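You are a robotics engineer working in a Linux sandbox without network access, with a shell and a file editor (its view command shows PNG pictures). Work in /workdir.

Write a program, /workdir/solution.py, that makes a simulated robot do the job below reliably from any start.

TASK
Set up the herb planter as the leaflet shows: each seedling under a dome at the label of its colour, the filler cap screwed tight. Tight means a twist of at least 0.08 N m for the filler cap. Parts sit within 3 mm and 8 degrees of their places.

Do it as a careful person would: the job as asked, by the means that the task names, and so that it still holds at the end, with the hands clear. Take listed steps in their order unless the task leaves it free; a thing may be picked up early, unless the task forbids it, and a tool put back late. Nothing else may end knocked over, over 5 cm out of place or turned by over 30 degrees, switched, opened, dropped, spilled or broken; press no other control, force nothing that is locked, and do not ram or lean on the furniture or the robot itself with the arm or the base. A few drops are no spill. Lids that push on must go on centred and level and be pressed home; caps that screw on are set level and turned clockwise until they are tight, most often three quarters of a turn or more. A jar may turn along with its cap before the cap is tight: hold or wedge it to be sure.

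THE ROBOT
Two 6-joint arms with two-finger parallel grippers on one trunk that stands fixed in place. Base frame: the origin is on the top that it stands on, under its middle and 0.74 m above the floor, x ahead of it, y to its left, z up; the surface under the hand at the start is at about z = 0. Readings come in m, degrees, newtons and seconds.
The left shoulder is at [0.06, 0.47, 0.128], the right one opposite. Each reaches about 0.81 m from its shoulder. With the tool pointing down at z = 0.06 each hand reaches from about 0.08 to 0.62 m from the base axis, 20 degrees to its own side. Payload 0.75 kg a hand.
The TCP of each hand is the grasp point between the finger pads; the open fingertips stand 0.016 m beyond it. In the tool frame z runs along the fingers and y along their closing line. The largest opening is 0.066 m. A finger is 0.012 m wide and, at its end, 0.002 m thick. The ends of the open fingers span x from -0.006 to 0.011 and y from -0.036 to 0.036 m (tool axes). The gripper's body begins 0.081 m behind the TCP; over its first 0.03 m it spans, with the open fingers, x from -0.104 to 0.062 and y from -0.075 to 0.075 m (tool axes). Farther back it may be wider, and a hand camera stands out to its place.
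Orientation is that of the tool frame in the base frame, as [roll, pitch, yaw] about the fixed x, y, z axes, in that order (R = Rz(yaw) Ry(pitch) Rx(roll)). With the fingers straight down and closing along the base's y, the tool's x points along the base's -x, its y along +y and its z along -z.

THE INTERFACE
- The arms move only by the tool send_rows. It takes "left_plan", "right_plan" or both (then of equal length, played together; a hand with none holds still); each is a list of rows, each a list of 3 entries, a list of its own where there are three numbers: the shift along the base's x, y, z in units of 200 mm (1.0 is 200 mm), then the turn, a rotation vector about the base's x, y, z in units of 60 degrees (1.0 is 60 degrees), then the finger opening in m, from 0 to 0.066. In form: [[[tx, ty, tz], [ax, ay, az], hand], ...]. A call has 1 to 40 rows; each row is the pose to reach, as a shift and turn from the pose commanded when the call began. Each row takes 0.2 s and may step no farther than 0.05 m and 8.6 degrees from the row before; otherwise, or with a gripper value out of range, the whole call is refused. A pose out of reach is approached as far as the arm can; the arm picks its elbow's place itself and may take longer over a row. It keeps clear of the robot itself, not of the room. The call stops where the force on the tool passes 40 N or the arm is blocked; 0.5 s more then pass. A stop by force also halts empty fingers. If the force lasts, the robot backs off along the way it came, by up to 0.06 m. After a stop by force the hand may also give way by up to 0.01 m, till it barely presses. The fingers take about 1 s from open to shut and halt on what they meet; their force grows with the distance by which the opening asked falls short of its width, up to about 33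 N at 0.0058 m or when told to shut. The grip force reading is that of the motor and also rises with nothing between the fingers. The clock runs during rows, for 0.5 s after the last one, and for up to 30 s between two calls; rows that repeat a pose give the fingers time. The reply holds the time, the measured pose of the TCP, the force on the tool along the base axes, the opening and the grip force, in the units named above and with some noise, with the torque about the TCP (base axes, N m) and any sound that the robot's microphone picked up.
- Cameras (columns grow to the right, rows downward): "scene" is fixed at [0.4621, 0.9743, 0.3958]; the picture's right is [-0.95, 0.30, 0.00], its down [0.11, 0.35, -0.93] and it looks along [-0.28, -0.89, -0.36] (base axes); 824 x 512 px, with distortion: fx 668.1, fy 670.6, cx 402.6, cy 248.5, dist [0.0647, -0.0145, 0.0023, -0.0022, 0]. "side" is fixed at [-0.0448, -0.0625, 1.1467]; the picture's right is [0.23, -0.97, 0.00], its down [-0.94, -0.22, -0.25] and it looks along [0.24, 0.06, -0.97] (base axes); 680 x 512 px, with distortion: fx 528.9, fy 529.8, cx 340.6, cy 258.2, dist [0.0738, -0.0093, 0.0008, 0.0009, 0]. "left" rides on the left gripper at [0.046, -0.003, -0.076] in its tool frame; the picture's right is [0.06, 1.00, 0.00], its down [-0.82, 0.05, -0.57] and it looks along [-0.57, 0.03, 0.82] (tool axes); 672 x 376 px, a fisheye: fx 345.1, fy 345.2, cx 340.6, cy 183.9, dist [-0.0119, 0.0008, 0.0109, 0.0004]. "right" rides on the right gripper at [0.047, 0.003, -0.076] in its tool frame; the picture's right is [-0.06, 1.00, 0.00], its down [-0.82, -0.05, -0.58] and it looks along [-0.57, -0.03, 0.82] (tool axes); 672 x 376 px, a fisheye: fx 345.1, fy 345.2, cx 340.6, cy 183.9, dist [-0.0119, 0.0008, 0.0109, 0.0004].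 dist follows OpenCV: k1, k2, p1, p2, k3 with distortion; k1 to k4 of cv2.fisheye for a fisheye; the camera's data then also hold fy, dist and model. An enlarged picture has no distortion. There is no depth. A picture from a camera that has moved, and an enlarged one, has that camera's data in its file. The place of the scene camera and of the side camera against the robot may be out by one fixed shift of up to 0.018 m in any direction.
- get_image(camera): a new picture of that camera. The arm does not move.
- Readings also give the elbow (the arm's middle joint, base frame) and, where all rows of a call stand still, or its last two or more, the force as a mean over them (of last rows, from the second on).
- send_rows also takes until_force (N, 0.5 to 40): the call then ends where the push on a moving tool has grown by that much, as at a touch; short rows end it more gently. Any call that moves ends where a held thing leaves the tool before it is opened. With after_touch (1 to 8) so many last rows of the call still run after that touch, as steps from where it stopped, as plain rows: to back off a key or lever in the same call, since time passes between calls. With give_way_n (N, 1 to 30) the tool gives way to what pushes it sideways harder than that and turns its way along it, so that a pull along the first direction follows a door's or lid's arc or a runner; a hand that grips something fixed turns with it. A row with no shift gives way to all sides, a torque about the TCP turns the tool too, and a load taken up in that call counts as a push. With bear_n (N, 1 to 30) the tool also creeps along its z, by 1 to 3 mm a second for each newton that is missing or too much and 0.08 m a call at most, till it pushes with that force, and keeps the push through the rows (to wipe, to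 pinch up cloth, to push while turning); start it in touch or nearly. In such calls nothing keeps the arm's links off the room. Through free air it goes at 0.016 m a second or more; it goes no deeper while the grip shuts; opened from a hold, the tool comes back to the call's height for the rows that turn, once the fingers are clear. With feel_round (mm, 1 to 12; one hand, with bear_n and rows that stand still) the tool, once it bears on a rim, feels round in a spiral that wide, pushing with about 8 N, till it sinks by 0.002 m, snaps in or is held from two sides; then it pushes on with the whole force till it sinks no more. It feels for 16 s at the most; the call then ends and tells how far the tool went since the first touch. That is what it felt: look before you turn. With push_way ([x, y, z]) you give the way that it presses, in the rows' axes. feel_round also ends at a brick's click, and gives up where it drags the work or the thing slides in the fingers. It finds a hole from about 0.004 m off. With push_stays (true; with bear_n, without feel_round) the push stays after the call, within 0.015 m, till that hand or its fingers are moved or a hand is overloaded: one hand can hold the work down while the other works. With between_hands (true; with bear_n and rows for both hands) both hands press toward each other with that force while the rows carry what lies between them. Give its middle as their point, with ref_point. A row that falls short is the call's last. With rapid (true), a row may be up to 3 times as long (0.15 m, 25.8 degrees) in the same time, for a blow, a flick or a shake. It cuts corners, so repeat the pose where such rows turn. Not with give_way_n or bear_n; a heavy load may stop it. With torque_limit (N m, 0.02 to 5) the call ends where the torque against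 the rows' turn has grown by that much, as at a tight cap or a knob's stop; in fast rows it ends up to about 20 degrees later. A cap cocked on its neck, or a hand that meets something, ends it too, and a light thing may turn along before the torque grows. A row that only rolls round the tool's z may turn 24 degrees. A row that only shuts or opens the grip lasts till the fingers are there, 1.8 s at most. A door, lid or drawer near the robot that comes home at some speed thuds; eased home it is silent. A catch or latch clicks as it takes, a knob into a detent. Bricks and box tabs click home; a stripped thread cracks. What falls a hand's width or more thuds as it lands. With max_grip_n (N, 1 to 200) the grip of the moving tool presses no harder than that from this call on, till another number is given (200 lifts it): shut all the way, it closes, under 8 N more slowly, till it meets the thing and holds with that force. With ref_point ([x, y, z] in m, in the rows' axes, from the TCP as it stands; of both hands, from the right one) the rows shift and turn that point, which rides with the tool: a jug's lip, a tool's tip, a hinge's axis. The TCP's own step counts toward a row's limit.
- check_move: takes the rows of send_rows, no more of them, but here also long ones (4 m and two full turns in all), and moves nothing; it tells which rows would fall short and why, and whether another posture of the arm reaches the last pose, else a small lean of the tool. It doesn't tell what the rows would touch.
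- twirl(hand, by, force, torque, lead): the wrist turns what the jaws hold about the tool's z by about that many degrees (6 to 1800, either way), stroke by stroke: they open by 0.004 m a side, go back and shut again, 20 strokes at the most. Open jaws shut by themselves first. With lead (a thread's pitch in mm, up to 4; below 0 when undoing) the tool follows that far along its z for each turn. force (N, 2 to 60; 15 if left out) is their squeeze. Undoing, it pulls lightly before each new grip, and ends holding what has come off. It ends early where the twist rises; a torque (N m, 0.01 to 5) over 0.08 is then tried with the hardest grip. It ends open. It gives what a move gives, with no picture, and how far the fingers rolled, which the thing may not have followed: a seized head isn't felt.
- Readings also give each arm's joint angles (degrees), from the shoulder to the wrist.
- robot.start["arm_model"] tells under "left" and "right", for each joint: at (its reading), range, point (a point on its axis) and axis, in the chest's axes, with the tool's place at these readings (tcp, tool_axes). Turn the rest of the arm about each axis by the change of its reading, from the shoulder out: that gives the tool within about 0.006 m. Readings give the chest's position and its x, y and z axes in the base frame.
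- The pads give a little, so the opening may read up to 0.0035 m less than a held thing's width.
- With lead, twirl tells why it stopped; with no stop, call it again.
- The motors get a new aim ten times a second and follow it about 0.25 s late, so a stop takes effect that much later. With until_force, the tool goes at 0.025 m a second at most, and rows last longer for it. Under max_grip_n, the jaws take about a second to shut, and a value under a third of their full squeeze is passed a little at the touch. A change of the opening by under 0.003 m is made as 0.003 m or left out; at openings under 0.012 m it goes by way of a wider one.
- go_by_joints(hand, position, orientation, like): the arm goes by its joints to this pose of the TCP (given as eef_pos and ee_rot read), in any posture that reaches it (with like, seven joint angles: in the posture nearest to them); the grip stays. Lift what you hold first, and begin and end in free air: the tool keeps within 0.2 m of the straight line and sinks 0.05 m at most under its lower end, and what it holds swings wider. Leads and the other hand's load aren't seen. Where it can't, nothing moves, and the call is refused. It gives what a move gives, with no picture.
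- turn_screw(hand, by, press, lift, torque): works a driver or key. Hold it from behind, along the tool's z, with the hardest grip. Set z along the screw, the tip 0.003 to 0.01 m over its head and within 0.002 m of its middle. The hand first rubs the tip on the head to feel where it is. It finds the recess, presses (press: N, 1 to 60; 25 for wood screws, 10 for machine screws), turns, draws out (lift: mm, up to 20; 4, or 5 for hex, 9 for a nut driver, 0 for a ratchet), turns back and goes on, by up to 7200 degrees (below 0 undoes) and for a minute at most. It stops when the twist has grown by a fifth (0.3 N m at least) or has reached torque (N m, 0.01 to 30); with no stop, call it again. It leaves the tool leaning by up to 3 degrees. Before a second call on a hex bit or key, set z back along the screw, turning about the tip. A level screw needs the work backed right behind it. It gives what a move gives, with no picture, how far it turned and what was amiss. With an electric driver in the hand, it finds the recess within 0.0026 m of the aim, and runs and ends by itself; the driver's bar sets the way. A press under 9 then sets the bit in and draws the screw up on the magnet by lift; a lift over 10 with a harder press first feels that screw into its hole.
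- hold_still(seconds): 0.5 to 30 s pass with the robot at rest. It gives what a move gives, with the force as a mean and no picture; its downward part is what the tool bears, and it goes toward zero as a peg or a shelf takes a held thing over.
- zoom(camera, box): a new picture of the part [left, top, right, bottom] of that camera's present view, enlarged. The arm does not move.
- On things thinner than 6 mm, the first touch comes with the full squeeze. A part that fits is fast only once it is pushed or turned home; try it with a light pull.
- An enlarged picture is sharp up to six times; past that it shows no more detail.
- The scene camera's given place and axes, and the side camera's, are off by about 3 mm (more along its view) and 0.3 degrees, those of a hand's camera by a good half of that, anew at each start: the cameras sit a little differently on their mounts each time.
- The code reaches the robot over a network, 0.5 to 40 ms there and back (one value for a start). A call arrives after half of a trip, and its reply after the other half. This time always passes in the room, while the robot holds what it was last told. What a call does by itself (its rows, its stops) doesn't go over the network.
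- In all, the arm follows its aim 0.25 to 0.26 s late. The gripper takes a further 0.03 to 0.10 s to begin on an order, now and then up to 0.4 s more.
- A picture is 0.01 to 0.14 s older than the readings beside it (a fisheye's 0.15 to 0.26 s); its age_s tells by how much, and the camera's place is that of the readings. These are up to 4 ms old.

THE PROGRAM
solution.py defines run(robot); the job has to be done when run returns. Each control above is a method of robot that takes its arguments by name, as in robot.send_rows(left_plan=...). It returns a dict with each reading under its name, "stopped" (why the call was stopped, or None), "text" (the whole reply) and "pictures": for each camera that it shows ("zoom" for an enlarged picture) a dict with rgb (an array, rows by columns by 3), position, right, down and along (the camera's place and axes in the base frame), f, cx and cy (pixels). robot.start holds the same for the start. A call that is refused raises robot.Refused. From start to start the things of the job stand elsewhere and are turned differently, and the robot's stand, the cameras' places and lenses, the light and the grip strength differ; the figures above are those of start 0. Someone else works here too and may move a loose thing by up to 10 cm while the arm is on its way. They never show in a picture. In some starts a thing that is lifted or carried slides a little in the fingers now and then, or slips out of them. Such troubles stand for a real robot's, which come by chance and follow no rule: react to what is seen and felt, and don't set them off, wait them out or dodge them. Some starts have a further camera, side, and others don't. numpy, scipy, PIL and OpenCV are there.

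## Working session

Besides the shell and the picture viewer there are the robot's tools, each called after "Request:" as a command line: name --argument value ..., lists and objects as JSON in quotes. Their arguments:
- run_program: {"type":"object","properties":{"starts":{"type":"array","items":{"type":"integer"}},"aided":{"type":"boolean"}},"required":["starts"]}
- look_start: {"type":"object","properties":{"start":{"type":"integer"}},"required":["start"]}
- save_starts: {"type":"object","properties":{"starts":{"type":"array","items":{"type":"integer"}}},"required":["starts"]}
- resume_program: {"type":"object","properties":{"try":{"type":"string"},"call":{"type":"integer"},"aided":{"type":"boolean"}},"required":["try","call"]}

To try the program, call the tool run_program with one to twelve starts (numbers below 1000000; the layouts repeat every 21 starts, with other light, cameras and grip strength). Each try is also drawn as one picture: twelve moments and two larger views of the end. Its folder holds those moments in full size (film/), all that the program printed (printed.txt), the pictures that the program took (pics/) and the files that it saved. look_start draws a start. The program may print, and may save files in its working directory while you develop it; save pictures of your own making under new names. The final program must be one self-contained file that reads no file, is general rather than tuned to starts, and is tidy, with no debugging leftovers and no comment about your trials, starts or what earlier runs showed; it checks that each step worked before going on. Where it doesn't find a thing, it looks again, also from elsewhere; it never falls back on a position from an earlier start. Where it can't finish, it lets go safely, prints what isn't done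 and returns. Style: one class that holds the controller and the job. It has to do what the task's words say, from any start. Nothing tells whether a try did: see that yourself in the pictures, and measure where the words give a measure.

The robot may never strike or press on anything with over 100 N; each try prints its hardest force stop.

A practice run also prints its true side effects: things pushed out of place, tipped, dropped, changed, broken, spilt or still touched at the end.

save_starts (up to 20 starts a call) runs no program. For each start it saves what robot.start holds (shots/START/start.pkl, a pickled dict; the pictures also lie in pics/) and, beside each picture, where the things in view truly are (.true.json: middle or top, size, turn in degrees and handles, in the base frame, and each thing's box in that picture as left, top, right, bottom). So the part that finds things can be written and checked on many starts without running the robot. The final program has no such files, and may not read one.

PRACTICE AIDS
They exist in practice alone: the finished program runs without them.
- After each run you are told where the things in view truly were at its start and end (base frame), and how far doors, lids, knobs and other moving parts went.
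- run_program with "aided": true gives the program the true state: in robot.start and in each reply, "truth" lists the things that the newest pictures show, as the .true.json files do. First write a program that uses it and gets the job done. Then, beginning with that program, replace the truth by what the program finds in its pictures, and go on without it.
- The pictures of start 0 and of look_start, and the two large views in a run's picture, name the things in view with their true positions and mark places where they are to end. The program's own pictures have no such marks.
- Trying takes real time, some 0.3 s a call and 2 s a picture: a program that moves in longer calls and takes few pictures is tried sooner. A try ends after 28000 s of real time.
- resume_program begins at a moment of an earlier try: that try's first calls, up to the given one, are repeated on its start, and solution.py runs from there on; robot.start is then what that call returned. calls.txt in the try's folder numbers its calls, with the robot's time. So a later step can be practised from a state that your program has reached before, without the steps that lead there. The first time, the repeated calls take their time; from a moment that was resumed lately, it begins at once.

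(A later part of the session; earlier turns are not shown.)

```bash
cd /workdir && cat src/a_geom.py src/b_parts.py
```

```text
"""Sets up the herb planter, guided by the two hand cameras."""
import cv2
import numpy as np
from scipy.spatial import ConvexHull
from scipy.spatial.transform import Rotation

MM = 1e-3
DEG = np.pi / 180
UP = np.array([0.0, 0.0, 1.0])


# ------------------------------------------------------------------ geometry

def unit(v):
    v = np.asarray(v, float)
    return v / (np.linalg.norm(v, axis=-1, keepdims=True) + 1e-12)


def skew(w):
    return np.array([[0, -w[2], w[1]], [w[2], 0, -w[0]], [-w[1], w[0], 0]], float)


def rot(w):
    """Rotation matrix of a rotation vector."""
    angle = np.sqrt(w[0] ** 2 + w[1] ** 2 + w[2] ** 2)
    if angle < 1e-12:
        return np.eye(3)
    k = skew(w) / angle
    return np.eye(3) + np.sin(angle) * k + (1 - np.cos(angle)) * k @ k


def rotvec(R):
    return Rotation.from_matrix(R).as_rotvec()


def frame(p=(0, 0, 0), R=None, yaw=0.0):
    T = np.eye(4)
    T[:3, :3] = rot(UP * yaw) if R is None else R
    T[:3, 3] = p
    return T


def inv(T):
    return frame(-T[:3, :3].T @ T[:3, 3], T[:3, :3].T)


def apply(T, points):
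    return np.asarray(points, float) @ T[:3, :3].T + T[:3, 3]


def step(d):
    """Frame of a small motion (shift, rotation vector)."""
    return frame(d[:3], rot(d[3:]))


def motion(A, B):
    """The small motion, in A's axes, that takes frame A to frame B."""
    D = inv(A) @ B
    return np.r_[D[:3, 3], rotvec(D[:3, :3])]


def adjoint(T):
    """Maps a small motion of frame T from its own axes to those of its parent."""
    R = T[:3, :3]
    return np.block([[R, skew(T[:3, 3]) @ R], [np.zeros((3, 3)), R]])


def moved(T, shift):
    return frame(T[:3, 3] + shift, T[:3, :3])


def heading(T):
    return np.arctan2(T[1, 0], T[0, 0])


def tilt(T):
    return np.arccos(np.clip(T[2, 2], -1, 1))


def wrap(angle, period=2 * np.pi):
    return (angle + period / 2) % period - period / 2


def tool_axes(yaw, lean=0.0):
    """Fingers down, the camera looking along yaw, the fingertips leaning that way by lean."""
    return rot(UP * yaw) @ rot([0, -lean, 0]) @ np.diag([-1.0, 1.0, -1.0])


def spread(shift, turn):
    """Covariance of a pose from its standard deviations in mm and degrees."""
    return np.diag(np.r_[np.broadcast_to(shift, 3) * MM, np.broadcast_to(turn, 3) * DEG] ** 2)


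# ------------------------------------------------------------------ cameras

def project(lens, points):
    """Pixels of points given in the camera's axes."""
    x, y, z = points[..., 0], points[..., 1], points[..., 2]
    if lens.get("model") == "fisheye":
        r = np.hypot(x, y) + 1e-12
        a = np.arctan2(r, z)
        k, a2 = lens["dist"], np.minimum(a, 1.3) ** 2
        s = a * (1 + a2 * (k[0] + a2 * (k[1] + a2 * (k[2] + a2 * k[3])))) / r
        x, y = x * s, y * s
    else:
        z = np.maximum(z, 1e-3)
        x, y = x / z, y / z
        if lens.get("model") == "radial":
            k1, k2, p1, p2, k3 = lens["dist"]
            r2 = np.minimum(x * x + y * y, 1.0)
            s = 1 + r2 * (k1 + r2 * (k2 + r2 * k3))
            x, y = (x * s + 2 * p1 * x * y + p2 * (r2 + 2 * x * x),
                    y * s + 2 * p2 * x * y + p1 * (r2 + 2 * y * y))
    return np.stack([lens["f"] * x + lens["cx"], lens.get("fy", lens["f"]) * y + lens["cy"]], -1)


def rays(lens, pixels):
    """Unit directions, in the camera's axes, of pixels."""
    pixels = np.asarray(pixels, float)
    scale = np.array([lens["f"], lens.get("fy", lens["f"])])
    xy = (pixels - [lens["cx"], lens["cy"]]) / scale
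    for _ in range(5):
        r = np.linalg.norm(xy, axis=-1, keepdims=True) + 1e-12
        if lens.get("model") == "fisheye":
            d = np.concatenate([xy / r * np.sin(r), np.cos(r)], -1)
        else:
            d = unit(np.concatenate([xy, np.ones_like(r)], -1))
        xy = xy + (pixels - project(lens, d)) / scale
    return d


def camera_frame(picture):
    axes = np.array([picture["right"], picture["down"], picture["along"]], float).T
    return frame(picture["position"], Rotation.from_matrix(axes).as_matrix())


# ------------------------------------------------------------------ the parts' shapes (mm)

# Colour as log red/green and log blue/green (mean, mean, spread, spread), then its range of brightness.
COLOURS = {
    "none": (9, 9, 1, 1, 0, 0),
    "mirror": (0, 0, 9, 9, 0, 255),
    "table": (-0.13, -0.38, 0.06, 0.11, 20, 255),
    "white": (0.04, -0.12, 0.07, 0.11, 70, 255),
    "wood": (0.24, -0.62, 0.11, 0.2, 30, 255),
    "black": (0.0, -0.06, 0.07, 0.11, 0, 105),
    "blue": (-0.8, 0.55, 0.55, 0.3, 20, 255),
    "red": (1.25, -0.2, 0.5, 0.35, 25, 255),
    "cork": (0.35, -0.45, 0.16, 0.2, 40, 255),
    "soil": (0.33, -0.25, 0.16, 0.18, 12, 135),
    "green": (-0.85, -0.7, 0.36, 0.35, 22, 255),
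    "purple": (0.42, 0.5, 0.28, 0.33, 18, 255),
    "yellow": (0.22, -1.6, 0.16, 0.55, 30, 255),
    "glass": (-0.15, -0.2, 0.08, 0.08, 35, 255),
}
COLOUR_ID = {name: k for k, name in enumerate(COLOURS)}
HERBS = ("green", "purple", "yellow")
TABLE = np.array([(-0.06, -0.66), (0.72, 0.65)])  # the corners of the ground that is searched (m)
HOLES = ((-85, -12), (0, -12), (85, -12))
STEM_HOLE, NECK, SOCKET = (124, 39), (-126, 41), (0, 44)


def solid(points, colour, hides_own=True):
    """A convex piece, as planes; it hides what lies behind it and is an obstacle."""
    points = np.asarray(points, float) * MM
    planes = np.unique(ConvexHull(points).equations.round(6), axis=0)
    middle = (points.min(0) + points.max(0)) / 2
    return dict(planes=planes, colour=colour, hides_own=hides_own, middle=middle, points=points,
                radius=np.linalg.norm(points - middle, axis=1).max())


def block(x, y, z, colour, hides_own=True):
    return solid([(a, b, c) for a in x for b in y for c in z], colour, hides_own)


def drum(profile, colour, at=(0, 0), hides_own=True):
    turn = np.arange(16) * np.pi / 8
    return solid([(at[0] + r * np.cos(a), at[1] + r * np.sin(a), z) for r, z in profile for a in turn],
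                 colour, hides_own)


def edge(points, tangent, face_a, face_b, spacing, rounding=0.0, crease=False):
    """Samples of an edge between two faces, each given as (normal, colour, width). The tangent runs with
    face a on its left. A crease shows by shading alone, face a being the brighter."""
    n = len(points)
    return dict(P=np.asarray(points, float) * MM, D=np.broadcast_to(unit(tangent), (n, 3)),
                A=np.broadcast_to(unit(face_a[0]), (n, 3)), B=np.broadcast_to(unit(face_b[0]), (n, 3)),
                a=np.full(n, COLOUR_ID[face_a[1]]), b=np.full(n, COLOUR_ID[face_b[1]]),
                width_a=np.full(n, face_a[2] * MM), width_b=np.full(n, face_b[2] * MM),
                spacing=np.full(n, spacing * MM), rounding=np.full(n, rounding * MM), crease=np.full(n, crease))


def line(start, end, face_a, face_b, spacing=1.5, rounding=0.0, crease=False):
    start, end = np.array(start, float), np.array(end, float)
    length, tangent, trim = np.linalg.norm(end - start), unit(end - start), 1.0 + rounding
    along = np.linspace(trim, length - trim, max(2, int((length - 2 * trim) / spacing + 1.37)))
    return edge(start + along[:, None] * tangent, tangent, face_a, face_b, spacing, rounding, crease)


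def sides(x, y):
    """Start, end and outward normal of a rectangle's sides, anticlockwise."""
    corners = np.array([(x[0], y[0], 0), (x[1], y[0], 0), (x[1], y[1], 0), (x[0], y[1], 0)], float)
    return [(p, q, unit(np.cross(q - p, UP))) for p, q in zip(corners, np.roll(corners, -1, 0))]


def box_edges(x, y, z, colour, crease=False, **options):
    edges, height = [], z[1] - z[0]
    for p, q, out in sides(x, y):
        top, bottom = UP * z[1], UP * z[0]
        edges += [line(p + top, q + top, (UP, colour, 50), (out, colour, height), crease=crease, **options),
                  line(p + bottom, q + bottom, (out, colour, height), (-UP, colour, 50), **options),
                  line(p + bottom, p + top, (np.cross(out, UP), colour, 50), (out, colour, 50), **options)]
    return edges


def mouth_edges(x, y, z, colour, **options):
    """The edges of a rectangular opening in a top face."""
    return [line(q + UP * z, p + UP * z, (UP, colour, 50), (-out, colour, 50), crease=True, **options)
            for p, q, out in sides(x, y)]


def lathe(profile, at=(0, 0), spacing=1.5, skip=(), creases=()):
    """Edges and flanks of a turned shape. Its profile (r, z, colour of the stretch that follows, and any
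    rounding) runs up the outside and down the inside; skip and creases are indices of its points."""
    at = np.array([at[0], at[1], 0.0])
    stretch = [np.subtract(q[:2], p[:2]) for p, q in zip(profile, profile[1:])]
    edges, flanks = [], []
    for k, (r, z, colour, *rounding) in enumerate(profile[:-1]):
        r1, z1 = profile[k + 1][:2]
        if z1 > z + 1 and colour != "none":
            flanks.append(dict(at=at * MM, ends=np.array([[r, z], [r1, z1]]) * MM, colour=COLOUR_ID[colour],
                               spacing=spacing * MM))
        if k == 0 or k in skip:
            continue
        turn = np.linspace(0, 2 * np.pi, int(2 * np.pi * r / spacing), endpoint=False)
        out = np.stack([np.cos(turn), np.sin(turn), 0 * turn], 1)
        after, before = [(out * stretch[j][1] - UP * stretch[j][0], profile[j][2], np.linalg.norm(stretch[j]))
                         for j in (k, k - 1)]
        way, faces = (1, (after, before)) if stretch[k][1] > -1 else (-1, (before, after))
        edges.append(edge(at + out * r + UP * z, way * np.cross(UP, out), *faces, spacing, sum(rounding), k in creases))
    return edges, flanks


def skin(piece, spacing):
    """Points all over a solid's surface."""
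    low, high = piece["points"].min(0), piece["points"].max(0)
    axes = [np.linspace(a, b, int((b - a) / (spacing * MM) + 1.9)) for a, b in zip(low, high)]
    grid = np.stack(np.meshgrid(*axes), -1).reshape(-1, 3)
    heights = grid @ piece["planes"][:, :3].T + piece["planes"][:, 3]
    height, face = heights.max(1), heights.argmax(1)
    points = (grid - piece["planes"][face, :3] * height[:, None])[np.abs(height) < 0.5 * spacing * MM]
    inside = (points @ piece["planes"][:, :3].T + piece["planes"][:, 3]).max(1) < 0.3 * MM
    return np.vstack([piece["points"], points[inside]])


def shape(solids, edges=(), turned=(), spacing=14):
    edges = list(edges) + [e for ring, _ in turned for e in ring]
    for piece in solids:
        piece["skin"] = skin(piece, spacing)
    points = np.vstack([piece["skin"] for piece in solids])
    points = points[np.unique((points / (0.25 * spacing * MM)).round(), axis=0, return_index=True)[1]]
    low, high = points.min(0), points.max(0)
    return dict(solids=solids, flanks=[f for _, flanks in turned for f in flanks], points=points, low=low, high=high,
                colours={name for name, k in COLOUR_ID.items() if any((e["a"] == k).any() for e in edges)},
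                corners=points[ConvexHull(points).vertices], middle=(low + high) / 2,
                radius=np.linalg.norm(points - (low + high) / 2, axis=1).max(),
                edges={key: np.concatenate([e[key] for e in edges]) for key in edges[0]} if edges else None)


def tank_shape():
    solids = [block((-150, 150), y, (0, 70), "white") for y in ((-65, -61), (61, 65))]
    solids += [block(x, (-65, 65), (0, 70), "white") for x in ((-150, -146), (146, 150))]
    solids.append(block((-150, 150), (-65, 65), (0, 4), "white"))
    edges = []
    for p, q, out in sides((-150, 150), (-65, 65)):
        p, q = p + unit(q - p) * 7, q - unit(q - p) * 7
        edges += [line(p + 70 * UP, q + 70 * UP, (UP, "white", 50), (out, "white", 70), 3.0, 2.0),
                  line(p, q, (out, "mirror", 70), (-UP, "mirror", 50), 3.0, 4.4)]
    return shape(solids, edges, spacing=30)


def sleeve_shape():
    profile = [(16, 4, "none"), (16, 34, "mirror"), (12.8, 34, "mirror"), (12.8, 4, "none")]
    return shape([drum([(16, 4), (16, 34)], "white")], [], [lathe(profile, spacing=1.0, skip=(1,), creases=(2,))])


def deck_shape(labels=()):
    board, socket = ((-150, 150), (-65, 65), (6.4, 14)), ((-17, 17), (31, 57), (14, 42))
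    solids = [block(*board, "wood", hides_own=False), block(*socket, "white"),
              drum([(12.4, 14), (12.4, 24)], "white", NECK)]
    edges = box_edges(*board, "wood", crease=True, spacing=2.5, rounding=0.8) + box_edges(*socket, "white", rounding=0.9)
    edges += mouth_edges((-10.2, 10.2), (37.8, 50.2), 40.5, "white")
    for (x, _), herb in zip(HOLES, labels):
        edges += [line(p + 14.2 * UP, q + 14.2 * UP, (UP, herb, 15), (UP, "wood", 15), spacing=2.0)
                  for p, q, _ in sides((x - 26, x + 26), (-61, -46))]
    turned = [lathe([(40, 14, "wood"), (23.4, 14, "wood", 1.0), (23.4, 6.4, "wood"), (40, 6.4, "none")], at, 2.0)
              for at in HOLES]
    turned.append(lathe([(20, 14, "wood"), (5.5, 14, "wood", 1.0), (5.5, 6, "none")], STEM_HOLE, 1.0, creases=(1,)))
    turned.append(lathe([(12.4, 14, "white"), (12.4, 24.2, "white", 1.2), (8.7, 24.2, "white"), (8.7, 14, "none")],
                        NECK, 1.0, creases=(2,)))
    return shape(solids, edges, turned)


def float_shape():
    profile = [(0, 0, "cork"), (11.8, 0, "cork", 1.0), (11.8, 18, "cork", 0.8), (3.9, 18, "red"), (3.9, 84.5, "red"),
               (2, 89, "red"), (0, 89, "none")]
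    return shape([drum([(12, 0), (12, 18)], "cork"), drum([(4, 18), (4, 84.5), (2, 89)], "red")], [],
                 [lathe(profile, spacing=1.0, skip=(4,))])


def cap_shape():
    profile = [(0, 0, "blue"), (16.6, 0, "blue"), (16.6, 16, "blue", 1.6), (0, 16, "none")]
    return shape([drum([(16.8, 0), (16.8, 16)], "blue")], [], [lathe(profile, spacing=1.0)])


def cup_shape():
    profile = [(0, 0), (17.5, 0), (23, 36), (28.9, 36), (28.9, 39), (25.7, 39), (25.7, 45.5), (23.7, 48), (21, 48), (21, 30)]
    solids = [drum(profile[a:b], "black") for a, b in ((1, 3), (3, 5), (5, 8))]
    return shape(solids, [], [lathe([(r, z, "black") for r, z in profile], skip=(6,), creases=(8,))])


def seedling_shape(herb):
    solids = [drum([(13.4, 0), (19.1, 39.7), (19.1, 53)], "soil"), drum([(4, 53), (15, 64), (15, 73), (6, 79)], "none")]
    profile = [(0, 0, "soil"), (13.4, 0, "soil"), (19.1, 39.7, herb), (19.1, 53, "soil"), (0, 53, "none")]
    return shape(solids, [], [lathe(profile, spacing=1.0)])


def dome_shape():
    glass = [(28.7, 0), (28.7, 40.5), (26.5, 49), (20, 55), (7, 56.5)]
    knob = [(0, 56.5, "white"), (7, 56.5, "white"), (7, 69, "white", 1.7), (0, 69, "none")]
    return shape([drum(glass, "glass", hides_own=False), drum([(7, 56.5), (7, 69)], "white")], [],
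                 [lathe([(r, z, "mirror") for r, z in [(0, 0)] + glass]), lathe(knob, spacing=0.8)])


def post_shape():
    """A bright metal bar, chamfered at its ends; it shows the same either way up."""
    x, y, edges = (-10, 10), (-6, 6), []
    for (p, q, out), (r, s, _) in zip(sides(x, y), sides((-8.6, 8.6), (-4.6, 4.6))):
        flank, chamfer = (out, "mirror", 150), (out + UP, "mirror", 2)
        edges += [line(p + 158.6 * UP, q + 158.6 * UP, (out + UP, "mirror", 9), flank, 1.0, crease=True),
                  line(r + 160 * UP, s + 160 * UP, (UP, "mirror", 9), chamfer, 1.0, crease=True),
                  line(p + 1.4 * UP, q + 1.4 * UP, flank, (out - UP, "mirror", 9), 1.0, crease=True),
                  line(p + 1.4 * UP, p + 158.6 * UP, (np.cross(out, UP), "mirror", 50), (out, "mirror", 50), 2.0)]
    hull = [(a * k, b * m, z) for k in (1, -1) for m in (1, -1)
            for a, b, z in ((8.6, 4.6, 0), (10, 6, 1.4), (10, 6, 158.6), (8.6, 4.6, 160))]
    return shape([solid(hull, "mirror")], edges)


def hood_shape():
    boxes = [(((-17, 17), (-13, 13), (0, 30)), 1.1), (((-12, 12), (-40, -13), (0.4, 13.7)), 1.7),
             (((-115, 115), (-72, -40), (0.4, 18)), 3.9)]
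    return shape([block(*size, "white") for size, _ in boxes],
                 [e for size, rounding in boxes for e in box_edges(*size, "white", rounding=rounding)])


def holder_shape(size, colour):
    return shape([block(*size, colour)], box_edges(*size, colour, spacing=2.0, rounding=1.2))


def leaflet_shape():
    corners = np.array([(-212, 0, 0), (212, 0, 0), (212, 170, 243), (-212, 170, 243)], float)
    front = np.cross(corners[1] - corners[0], corners[3] - corners[0])
    edges = [line(p, q, (front, "white", 50), (-front + np.cross(q - p, front) / 400, "white", 1), 4.0)
             for p, q in zip(corners[[3, 0, 1]], corners[:3])]
    return shape([solid([*corners, (-212, 170, 0), (212, 170, 0)], "white")], edges, spacing=40)


def finger_shape(side):
    """One finger, its inner tip edge in the plane y = 0 of the tool."""
    sections = (((-2, 9), (0, 2), 17), ((-9, 14), (1, 11), -5), ((-19, 22), (3, 23), -34), ((-22, 32), (5, 33), -55),
                ((-22, 32), (6, 33), -80))
    hull = [(x, side * y, z) for xs, ys, z in sections for x in xs for y in ys]
    return shape([solid(hull, "black", hides_own=False)], spacing=16)


def tips_shape():
    """The outline of the open fingertips as the hand's own camera sees it."""
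    corners = np.array([(13, 44, -5), (8.7, 34, 17), (8.7, 33, 17), (-1.5, 33, 17), (-8.1, 34.5, -5)])
    ends = [(corners[k], corners[k + 1]) for k in (0, 2, 3)]
    ends += [(q * [1, -1, 1], p * [1, -1, 1]) for p, q in ends]
    return shape([block((-20, 20), (-20, 20), (-120, -100), "black")],
                 [line(p, q, (-UP, "black", 500), (UP, "black", 500), 1.2) for p, q in ends])


SHAPES = {"tank": tank_shape(), "sleeve": sleeve_shape(), "deck": deck_shape(), "float": float_shape(),
          "cap": cap_shape(), "cup": cup_shape(), "dome": dome_shape(), "post": post_shape(), "hood": hood_shape(),
          "stand": holder_shape(((-35, 35), (-35, 35), (0, 28)), "wood"),
          "tray": holder_shape(((-110, 110), (-25, 25), (0, 24)), "black"),
          "leaflet": leaflet_shape(), **{herb: seedling_shape(herb) for herb in HERBS}}
FINGERS, TIPS = [finger_shape(1), finger_shape(-1)], tips_shape()
PALM = shape([block((-24, 32), (-75, 75), (-112, -81), "black"), block((32, 65), (-23, 23), (-150, -66), "black"),
              block((-104, -24), (-26, 26), (-150, -90), "black"), block((-38, 38), (-38, 38), (-225, -112), "black")],
             spacing=22)
LINK = shape([block((-20, 320), (-40, 40), (-35, 35), "black")], spacing=45)
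ARM_BASE = shape([drum([(108, 0), (108, 10)], "black"), drum([(70, 10), (70, 80)], "black"),
                  drum([(50, 80), (50, 190)], "black"), block((-190, -50), (-50, 50), (0, 70), "black")], spacing=40)
WALLS = shape([block((750, 800), (-800, 900), (0, 900), "white"), block((-300, 800), (-770, -720), (0, 900), "white")],
              spacing=500)
MAST = shape([drum([(48, 0), (48, 45)], "black"), drum([(36, 45), (36, 95)], "black"),
              solid([(x + dx, y, z) for x, z in ((0, 90), (-200, 700)) for dx in (-22, 22) for y in (-22, 22)], "black")],
             spacing=40)
```

```bash
cd /workdir && cat src/c_vision.py src/d_arm.py
```

```text
# ------------------------------------------------------------------ seeing

TABLE_RGB = np.array([96.6, 110.0, 75.2])
COLOUR_TABLE = np.array(list(COLOURS.values()), np.float32)
MIRROR = COLOUR_ID["mirror"]


def table_gain(rgb):
    """The gain for each channel that gives the table its nominal colour, or None without enough table."""
    pixels = cv2.blur(rgb, (5, 5))[::4, ::4].reshape(-1, 3).astype(float)
    red, blue = np.log((pixels[:, [0, 2]] + 2) / (pixels[:, [1]] + 2)).T
    table = (red < 0.02) & (red > -0.3) & (blue > -0.6) & (red + blue < -0.4) & (pixels[:, 1] > 45)
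    return TABLE_RGB / np.median(pixels[table], axis=0) if table.mean() > 0.08 else None


def likeness(rgb, colour):
    """How well pixels match a colour (0 to 1); colour is an id, or ids that broadcast against them."""
    red, blue, red_spread, blue_spread, dark, bright = np.moveaxis(COLOUR_TABLE[colour], -1, 0)
    log, level = np.log(rgb + 4), np.maximum(np.maximum(rgb[..., 0], rgb[..., 1]), rgb[..., 2])
    grain = (2.5 / (level + 4)) ** 2
    d = ((log[..., 0] - log[..., 1] - red) ** 2 / (red_spread ** 2 + grain)
         + (log[..., 2] - log[..., 1] - blue) ** 2 / (blue_spread ** 2 + grain))
    not_darker = np.clip((level - dark) / (0.3 * dark + 1) + 0.5 + (dark == 0), 0, 1)
    not_brighter = np.clip((bright - level) / (0.4 * bright + 1) + 0.5 + 9 * (bright > 250), 0, 1)
    return not_darker * not_brighter / (1 + (d / 2) ** 2)


def colour_map(view, colour):
    if colour not in view["maps"]:
        view["maps"][colour] = likeness(cv2.GaussianBlur(view["rgb"], (0, 0), 0.8), colour).astype(np.float32)
    return view["maps"][colour]


def sample(image, pixels):
    pixels = pixels.astype(np.float32)
    return cv2.remap(image, pixels[..., 0], pixels[..., 1], cv2.INTER_LINEAR, borderMode=cv2.BORDER_REPLICATE)


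def entry(piece, eye, points, margin):
    """Where the lines from eye through points enter a solid (1 at the point itself, inf for a miss)."""
    normals, offsets = piece["planes"][:, :3], piece["planes"][:, 3]
    height = normals @ eye + offsets - margin
    rate = (points - eye) @ normals.T
    t = -height / np.where(np.abs(rate) < 1e-12, 1e-12, rate)
    enter, leave = np.where(rate < 0, t, 0).max(1), np.where(rate >= 0, t, np.inf).min(1)
    return np.where(enter < leave, enter, np.inf)


def contour(model, eye, focal):
    """The edge samples that face the eye: the sharp corner's points, the points that show, tangents, the colours
    on their left and right, and the length that each stands for (less where another edge is close)."""
    e = model["edges"]
    distance = np.linalg.norm(eye - e["P"], axis=1)
    seen_a, seen_b = [((eye - e["P"]) * e[normal]).sum(1) * e[width] * focal / distance ** 2
                      for normal, width in (("A", "width_a"), ("B", "width_b"))]
    convex = (np.cross(e["A"], e["B"]) * e["D"]).sum(1) > -1e-6
    a_only, b_only = convex & (seen_a > 0.3) & (seen_b <= 0.3), convex & (seen_b > 0.3) & (seen_a <= 0.3)
    both = (seen_a > 1) & (seen_b > 1) & ((e["a"] != e["b"]) | e["crease"])
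    left = np.where(b_only, e["b"], e["a"])
    keep = (a_only | b_only | both) & (left > 0)
    e = {key: values[keep] for key, values in e.items()}
    seen_a, seen_b, b_only, both, left = [values[keep] for values in (seen_a, seen_b, b_only, both, left)]
    narrowest = np.where(both, np.minimum(seen_a, seen_b), np.maximum(seen_a, seen_b))
    length = e["spacing"] * np.where((narrowest < 3) & (left != COLOUR_ID["black"]), 0.2, 1.0)
    length *= np.where(both & (e["rounding"] > 0), 0.4, 1.0)
    tangent = np.where(b_only[:, None], -e["D"], e["D"])
    bulge = np.where(both[:, None], unit(e["A"] + e["B"]), unit(np.cross(tangent, eye - e["P"])))
    corner = (e["A"] + e["B"]) / (1 + (e["A"] * e["B"]).sum(1, keepdims=True))
    out = [(e["P"], e["P"] + e["rounding"][:, None] * (bulge - corner), tangent, left,
            np.where(both | e["crease"] & (e["rounding"] == 0), e["b"], 0), length)]
    for flank in model["flanks"]:
        (r0, z0), (r1, z1) = flank["ends"]
        slope, (x, y, z) = (r1 - r0) / (z1 - z0), eye - flank["at"]
        cosine = (r0 + slope * (z - z0)) / (np.hypot(x, y) + 1e-9)
        n = int(np.hypot(r1 - r0, z1 - z0) / flank["spacing"] + 0.63) + 1
        for side in (1, -1) if abs(cosine) < 0.97 else ():
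            angle = np.arctan2(y, x) + side * np.arccos(cosine)
            ends = flank["at"] + np.outer([r0, r1], [np.cos(angle), np.sin(angle), 0]) + np.outer([z0, z1], UP)
            points = ends[0] + np.outer((np.arange(n) + 0.5) / n, ends[1] - ends[0])
            out.append((points, points, np.tile(side * unit(ends[1] - ends[0]), (n, 1)), np.full(n, flank["colour"]),
                        np.zeros(n, int), np.full(n, flank["spacing"])))
    return [np.concatenate(part) for part in zip(*out)]


def visible_edges(view, model, pose, others):
    """The model's edge samples that show in a view. pose and the others' poses are in the camera's axes."""
    eye, lens = inv(pose)[:3, 3], view["lens"]
    samples = contour(model, eye, lens["f"] / view["blur"])
    X = apply(pose, samples[1])
    uv = project(lens, X)
    keep = (X[:, 2] > 0.02) & (uv > 4).all(1) & (uv < np.array(view["rgb"].shape[1::-1]) - 5).all(1)
    corner, P, D, inner, outer, spacing, X, uv = [values[keep] for values in (*samples, X, uv)]
    distance = np.linalg.norm(X, axis=1)
    beside = corner + unit(np.cross(D, eye - P)) * (distance * 2.0 / lens["f"])[:, None]
    keep = np.ones(len(P), bool)
    for piece in model["solids"]:
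        if piece["hides_own"]:
            keep &= entry(piece, eye, corner, -0.5 * MM) > 1 - 2.5 * MM / distance
    hidden = spacing[~keep].sum()
    behind, behind_colour = np.full(len(P), np.inf), np.zeros(len(P), int)
    for other, other_pose in [(model, pose)] + others:
        into = inv(other_pose) @ pose
        start, ends = apply(into, eye), apply(into, beside)
        sight = unit(ends - start)
        for piece in other["solids"]:
            to_piece = piece["middle"] - start
            miss = to_piece @ to_piece - np.maximum(sight @ to_piece, 0) ** 2
            near = np.flatnonzero(keep & (miss < (piece["radius"] + 3 * MM) ** 2))
            if not len(near) or (other is model and not piece["hides_own"]):
                continue
            t = entry(piece, start, ends[near], 0.0)
            closer = t < behind[near]
            behind[near[closer]], behind_colour[near[closer]] = t[closer], COLOUR_ID[piece["colour"]]
            if other_pose is not pose:
                keep[near] &= entry(piece, start, apply(into, P[near]), 1.0 * MM) > 1 - 4 * MM / distance[near]
    keep &= (outer > 0) | (behind_colour != inner)
    along = (project(lens, apply(pose, P + D * 1e-4)) - uv) / 1e-4
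    normal = unit(along)[:, ::-1] * [-1, 1]
    weight = np.minimum(np.linalg.norm(along, axis=1) * spacing / (4 * view["blur"]), 1.0)
    return dict(P=P[keep], normal=normal[keep], inner=inner[keep], outer=outer[keep], weight=weight[keep],
                shown=spacing[keep].sum() / (samples[5].sum() - hidden + 1e-9))


def linearise(lens, pose, P):
    """Pixels of a model's points and their change with a small motion of the model."""
    X = apply(pose, P)
    uv = project(lens, X)
    by_shift = np.stack([(project(lens, X + pose[:3, k] * 1e-5) - uv) / 1e-5 for k in range(3)], -1)
    return uv, np.concatenate([by_shift, np.cross(P[:, None, :], by_shift)], -1)


def outline_score(view, at, normal, inner, gap):
    """For each row of pixels in at, how well the edge samples there part their colours from the rest."""
    score = 0
    for colour in np.unique(inner):
        k = inner == colour
        image = view["rgb"] if colour == MIRROR else colour_map(view, colour)
        contrast = sample(image, at[:, k] - normal[k] * gap) - sample(image, at[:, k] + normal[k] * gap)
        score = score + (np.minimum(np.abs(contrast).sum(-1) / 40, 1) if colour == MIRROR else contrast).sum(1)
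    return score


def rough_fit(view, edges, pose, cov):
    """The motion within cov that best lays the edges on their colours, by a search that narrows."""
    rng = np.random.default_rng(0)
    outline = np.flatnonzero(edges["inner"] != edges["outer"])
    if len(outline) < 8:
        return np.zeros(6)
    pick = rng.choice(outline, 100, p=edges["weight"][outline] / edges["weight"][outline].sum())
    uv, J = linearise(view["lens"], pose, edges["P"][pick])
    values, axes = np.linalg.eigh(cov)
    root = axes * np.sqrt(np.maximum(values, 0))
    J = J @ root
    reach, size = np.sqrt((J ** 2).sum((1, 2)).mean()), np.sqrt(uv.var(0).sum())
    best, scale = np.zeros(6), 1.2
    while reach * scale > 1.5 * view["blur"]:
        draws = best + rng.standard_normal((int(np.clip(60 * reach * scale, 300, 1500)), 6)) * scale
        draws[0] = best
        at = uv + (draws @ J.reshape(-1, 6).T).reshape(len(draws), -1, 2)
        gap = np.clip(reach * scale / 4, 1.5, max(1.5, size / 5))
        score = outline_score(view, at, edges["normal"][pick], edges["inner"][pick], gap) - 0.5 * (draws ** 2).sum(1)
        best, scale = draws[score.argmax()], scale * 0.55
    return root @ best


def match_edges(view, edges, uv, reach):
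    """For each sample, the offset along its normal of the best edge of its colours, and that edge's quality."""
    offsets = np.arange(-np.ceil(reach) - 3, np.ceil(reach) + 3.1, 0.5)
    normal = edges["normal"]
    at = uv[:, None] + normal[:, None] * offsets[None, :, None]
    along = (normal[:, ::-1] * [1, -1])[:, None]
    rgb = (sample(view["rgb"], at) + sample(view["rgb"], at + along) + sample(view["rgb"], at - along)) / 3
    inner, outer = likeness(rgb, edges["inner"][:, None]), likeness(rgb, edges["outer"][:, None])
    change = np.linalg.norm(rgb[:, 4:] - rgb[:, :-4], axis=-1)[:, 3:-3]
    gate = np.maximum(inner[:, :-10] - inner[:, 10:], 0)
    gate *= np.where(edges["outer"][:, None] > 0, outer[:, 10:], 1)
    darker = 1 - rgb[:, 10:].sum(-1) / (rgb[:, :-10].sum(-1) + 1)
    gate = np.where((edges["outer"] == edges["inner"])[:, None], inner[:, :-10] * np.clip(4 * darker, 0, 1), gate)
    gate = np.where((edges["inner"] == MIRROR)[:, None], 1.0, gate)
    offsets = offsets[5:-5]
    peak = np.zeros_like(change, bool)
    peak[:, 1:-1] = (change[:, 1:-1] >= change[:, :-2]) & (change[:, 1:-1] > change[:, 2:])
    quality = peak * np.minimum(change / 18, 1) * np.minimum(gate * 2, 1)
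    k = np.clip((quality * change ** 0.3 * np.exp(-0.5 * (offsets / reach) ** 2)).argmax(1), 1, len(offsets) - 2)
    n = np.arange(len(k))
    before, top, after = change[n, k - 1], change[n, k], change[n, k + 1]
    fine = np.clip(0.25 * (after - before) / np.maximum(2 * top - before - after, 1e-6), -0.5, 0.5)
    return offsets[k] + fine, quality[n, k]


def fit(view, model, pose, cov, others=()):
    """Fits a model, expected at pose within cov, to a view. Returns the fitted motion, the picture's
    information about it (matrix and vector), the share of its edges that were found (less if those of one
    direction are not), their length, and the length of those that pin it in its weakest direction."""
    others, d = list(others), np.zeros(6)
    edges = visible_edges(view, model, pose, others)
    if edges["weight"].sum() < 4:
        return None
    d = rough_fit(view, edges, pose, cov)
    prior = np.linalg.inv(cov + spread(0.01, 0.01))
    blur = view["blur"]
    for reach in (6 * blur, 3 * blur, 1.8 * blur):
        edges = visible_edges(view, model, pose @ step(d), others)
        if edges["weight"].sum() < 4:
            return None
        uv, J = linearise(view["lens"], pose @ step(d), edges["P"])
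        offset, quality = match_edges(view, edges, uv, reach)
        J = np.einsum("ni,nij->nj", edges["normal"], J)
        target = offset + J @ d
        for width in np.array([0.8, 0.6, 0.45, 0.4, 0.4]) * reach:
            w = edges["weight"] * quality / (1 + ((target - J @ d) / width) ** 2) ** 2 / (0.5 * blur) ** 2
            info, vector = (J.T * w) @ J, (J.T * w) @ target
            d = np.linalg.solve(info + prior, vector)
    found = edges["weight"] * (quality > 0.25) * (np.abs(target - J @ d) < 1.2 * blur)
    ways = unit(J[:, :2])
    held, due = [(ways.T * w) @ ways + 2 * np.eye(2) for w in (found, edges["weight"])]
    share = min(found.sum() / edges["weight"].sum(), 2 * np.linalg.eigvals(np.linalg.solve(due, held)).real.min())
    return dict(d=d, info=info, vector=vector, share=share, length=found.sum(), pinned=np.linalg.eigvalsh(held)[0] - 2,
                pose=pose @ step(d), shown=edges["shown"], edges=edges, residual=target - J @ d, quality=quality)


# ------------------------------------------------------------------ the arms

HANDS = ("left", "right")
OTHER = dict(zip(HANDS, HANDS[::-1]))
SIDE = dict(left=1, right=-1)
UPPER_ARM, FOREARM, HAND_LENGTH, ELBOW_SET = 0.30594, 0.3, 0.1998, 11.31 * DEG
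FLANGE = frame([HAND_LENGTH, 0, 0], [[0, 0, 1], [0, 1, 0], [-1, 0, 0]])
JOINT_LOW = np.array([-150, -95, 27, -100, 14, -169]) * DEG
JOINT_HIGH = np.array([150, 66, 168, 100, 121, 169]) * DEG
# How far each joint's reading may be from the truth: a fixed part, a part that grows with its load, and its play.
JOINT_ERROR = np.array([1.5, 1.5, 1.5, 4, 4, 4, 0.01, 0.3, 0.3, 0.3, 0.3, 0.01, 0.04, 0.05, 0.05, 0.08, 0.08, 0.08]) * DEG
# How far a joint's command must lead it to bear its load, and further to turn it: fixed, and for a unit of load.
SAG = np.array([[0, 0, -0.35, 0, 0, 0], [0, 0.79, 0, 1.0, 0.5, 0]]) * DEG
FRICTION = np.array([[0.15, 0.37, 0.42, 0.1, 0.15, 0.15], [0, 0.4, 0, 0.27, 0.6, 0]]) * DEG
LEAD_ERROR = np.array([0.03, 0.15, 0.12, 0.05, 0.08, 0.03, 0.05, 0.1, 0.08, 0.05, 0.06, 0.05]) * DEG
EASE_OFF = np.array([0, 0.8, 0.6, 0, 0, 0])  # the share of that further lead that is taken back against creep
SWING = np.array([0.5, 0.4, 0.35, 0.15, 0.2, 0.1])  # about how far the hand goes for a radian of each joint
RELAY_COST = 1.5
WIDE_OPEN = 0.066
SIGHT = 20 * DEG  # from the fingers' direction to the middle of what the hand's camera sees past them


def joint(axis, angle, ahead=0.0):
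    """Frames that stand ahead along x and are turned about one axis."""
    T = np.tile(frame([ahead, 0, 0]), np.shape(angle) + (1, 1))
    i, j = (axis + 1) % 3, (axis + 2) % 3
    T[..., i, i] = T[..., j, j] = np.cos(angle)
    T[..., j, i], T[..., i, j] = np.sin(angle), -np.sin(angle)
    return T


def links(q):
    """The frames after each joint and that of the tool, from the shoulder, for one posture or an array."""
    q = np.moveaxis(q, -1, 0)
    frames = [joint(2, q[0])]
    for turn in (joint(1, q[1] + ELBOW_SET - np.pi / 2), joint(1, q[2] - ELBOW_SET, UPPER_ARM), joint(0, q[3], FOREARM),
                 joint(1, q[4]), joint(0, q[5]), FLANGE):
        frames.append(frames[-1] @ turn)
    return frames


def forward(q):
    """The tool's frame, and its motion (in its own axes) for each joint's turn."""
    *frames, T = links(q)
    axes = np.array([F[:3, k] for F, k in zip(frames, (2, 1, 1, 0, 1, 0))])
    arms = T[:3, 3] - np.array(frames)[:, :3, 3]
    return T, np.hstack([np.cross(axes, arms) @ T[:3, :3], axes @ T[:3, :3]]).T


def inverse(T):
    """The joint angles, elbow up, for one tool frame or an array; out of reach the elbow is straight."""
    x, y, z = np.moveaxis(T[..., :3, 3] - HAND_LENGTH * T[..., :3, 2], -1, 0)
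    waist, r = np.arctan2(y, x), np.hypot(x, y)
    bend = np.arccos(np.clip((r * r + z * z - UPPER_ARM ** 2 - FOREARM ** 2) / (2 * UPPER_ARM * FOREARM), -1, 1))
    upper = np.arctan2(r, z) - np.arctan2(FOREARM * np.sin(bend), UPPER_ARM + FOREARM * np.cos(bend))
    forearm = (joint(2, waist) @ joint(1, upper + bend - np.pi / 2))[..., :3, :3]
    M = np.swapaxes(forearm, -1, -2) @ T[..., :3, :3] @ FLANGE[:3, :3].T
    return np.stack([waist, upper - ELBOW_SET, bend + ELBOW_SET, np.arctan2(M[..., 1, 0], -M[..., 2, 0]),
                     np.arccos(np.clip(M[..., 0, 0], -1, 1)), np.arctan2(M[..., 0, 1], M[..., 0, 2])], -1)


def strain(q):
    """A cost that grows as a joint nears the end of its range, and is infinite past it."""
    room = np.minimum(q - JOINT_LOW, JOINT_HIGH - q) / (np.array([10, 10, 22, 20, 10, 12]) * DEG)
    return np.where(room > 0, np.maximum(1 - room, 0) ** 2, np.inf).sum(-1)


def leverage(q):
    """Each joint's load from the arm's weight, as a lever in units of 0.3 m."""
    T, J = forward(q)
    lever = T[2, :3] @ (J[:3] + np.cross(J[3:].T, [0, 0, -0.092]).T) / 0.3
    lever[1] -= UPPER_ARM * np.sin(q[1] + ELBOW_SET)
    return lever


def raised(q, height, radius):
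    """The posture with the hand turned as in q, its wrist at least that high and at most that far out."""
    T = links(q)[-1]
    wrist = T[:3, 3] - HAND_LENGTH * T[:3, 2]
    z, r = max(wrist[2], height), np.hypot(*wrist[:2])
    radius = min(r, radius, np.sqrt(max(0.58 ** 2 - z * z, 0.04)))
    return np.clip(inverse(moved(T, np.r_[wrist[:2] * radius / r, z] - wrist)), JOINT_LOW, JOINT_HIGH)


def finger_frames(opening):
    return [(finger, frame([0, side * opening / 2, 0])) for finger, side in zip(FINGERS, (1, -1))]


def hand_points(opening):
    return np.vstack([PALM["points"]] + [apply(T, finger["points"]) for finger, T in finger_frames(opening)])


def carried(frames, points):
    """Points that ride on each of an array of frames."""
    return np.swapaxes(frames[..., :3, :3] @ points.T + frames[..., :3, 3:], -1, -2)


def clearance(points, obstacles, enough=0.04):
    """For each row of points, the least distance to the obstacles (shape, frame) and the walls, up to enough."""
    flat = points.reshape(-1, 3)
    distance = np.minimum(np.minimum(flat[:, 1] + 0.71, 0.74 - flat[:, 0]), enough)
    low, high = flat.min(0) - enough, flat.max(0) + enough
    for model, T in obstacles:
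        extent = apply(T, model["corners"])
        lowest, highest = extent.min(0), extent.max(0)
        if (lowest > high).any() or (highest < low).any():
            continue
        near = np.flatnonzero(flat[:, 2] < highest[2] + enough)
        near = near[((flat[near] > lowest - enough) & (flat[near] < highest + enough)).all(1)]
        local = apply(inv(T), flat[near])
        for piece in model["solids"] if len(near) else ():
            height = (local @ piece["planes"][:, :3].T + piece["planes"][:, 3]).max(1)
            distance[near] = np.minimum(distance[near], height)
    return distance.reshape(points.shape[:-1]).min(-1)


def crowding(points, obstacles, least, plenty):
    """A cost for each row of points that grows from plenty of room and is infinite under the least."""
    room = np.minimum(clearance(points, obstacles), points[..., 2].min(-1))
    return np.where(room < least, np.inf, np.maximum(1 - room / plenty, 0) ** 2)


def eased(steps):
    """The shares of a way, starting and ending gently, with none longer than one in that many steps."""
    t = np.linspace(0, 1, int(1.5 * steps) + 2)[1:]
    return t * t * (3 - 2 * t)


def read_frame(reading, hand):
    return frame(reading[hand + "_eef_pos"],
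                 Rotation.from_euler("xyz", reading[hand + "_ee_rot"], degrees=True).as_matrix())
```

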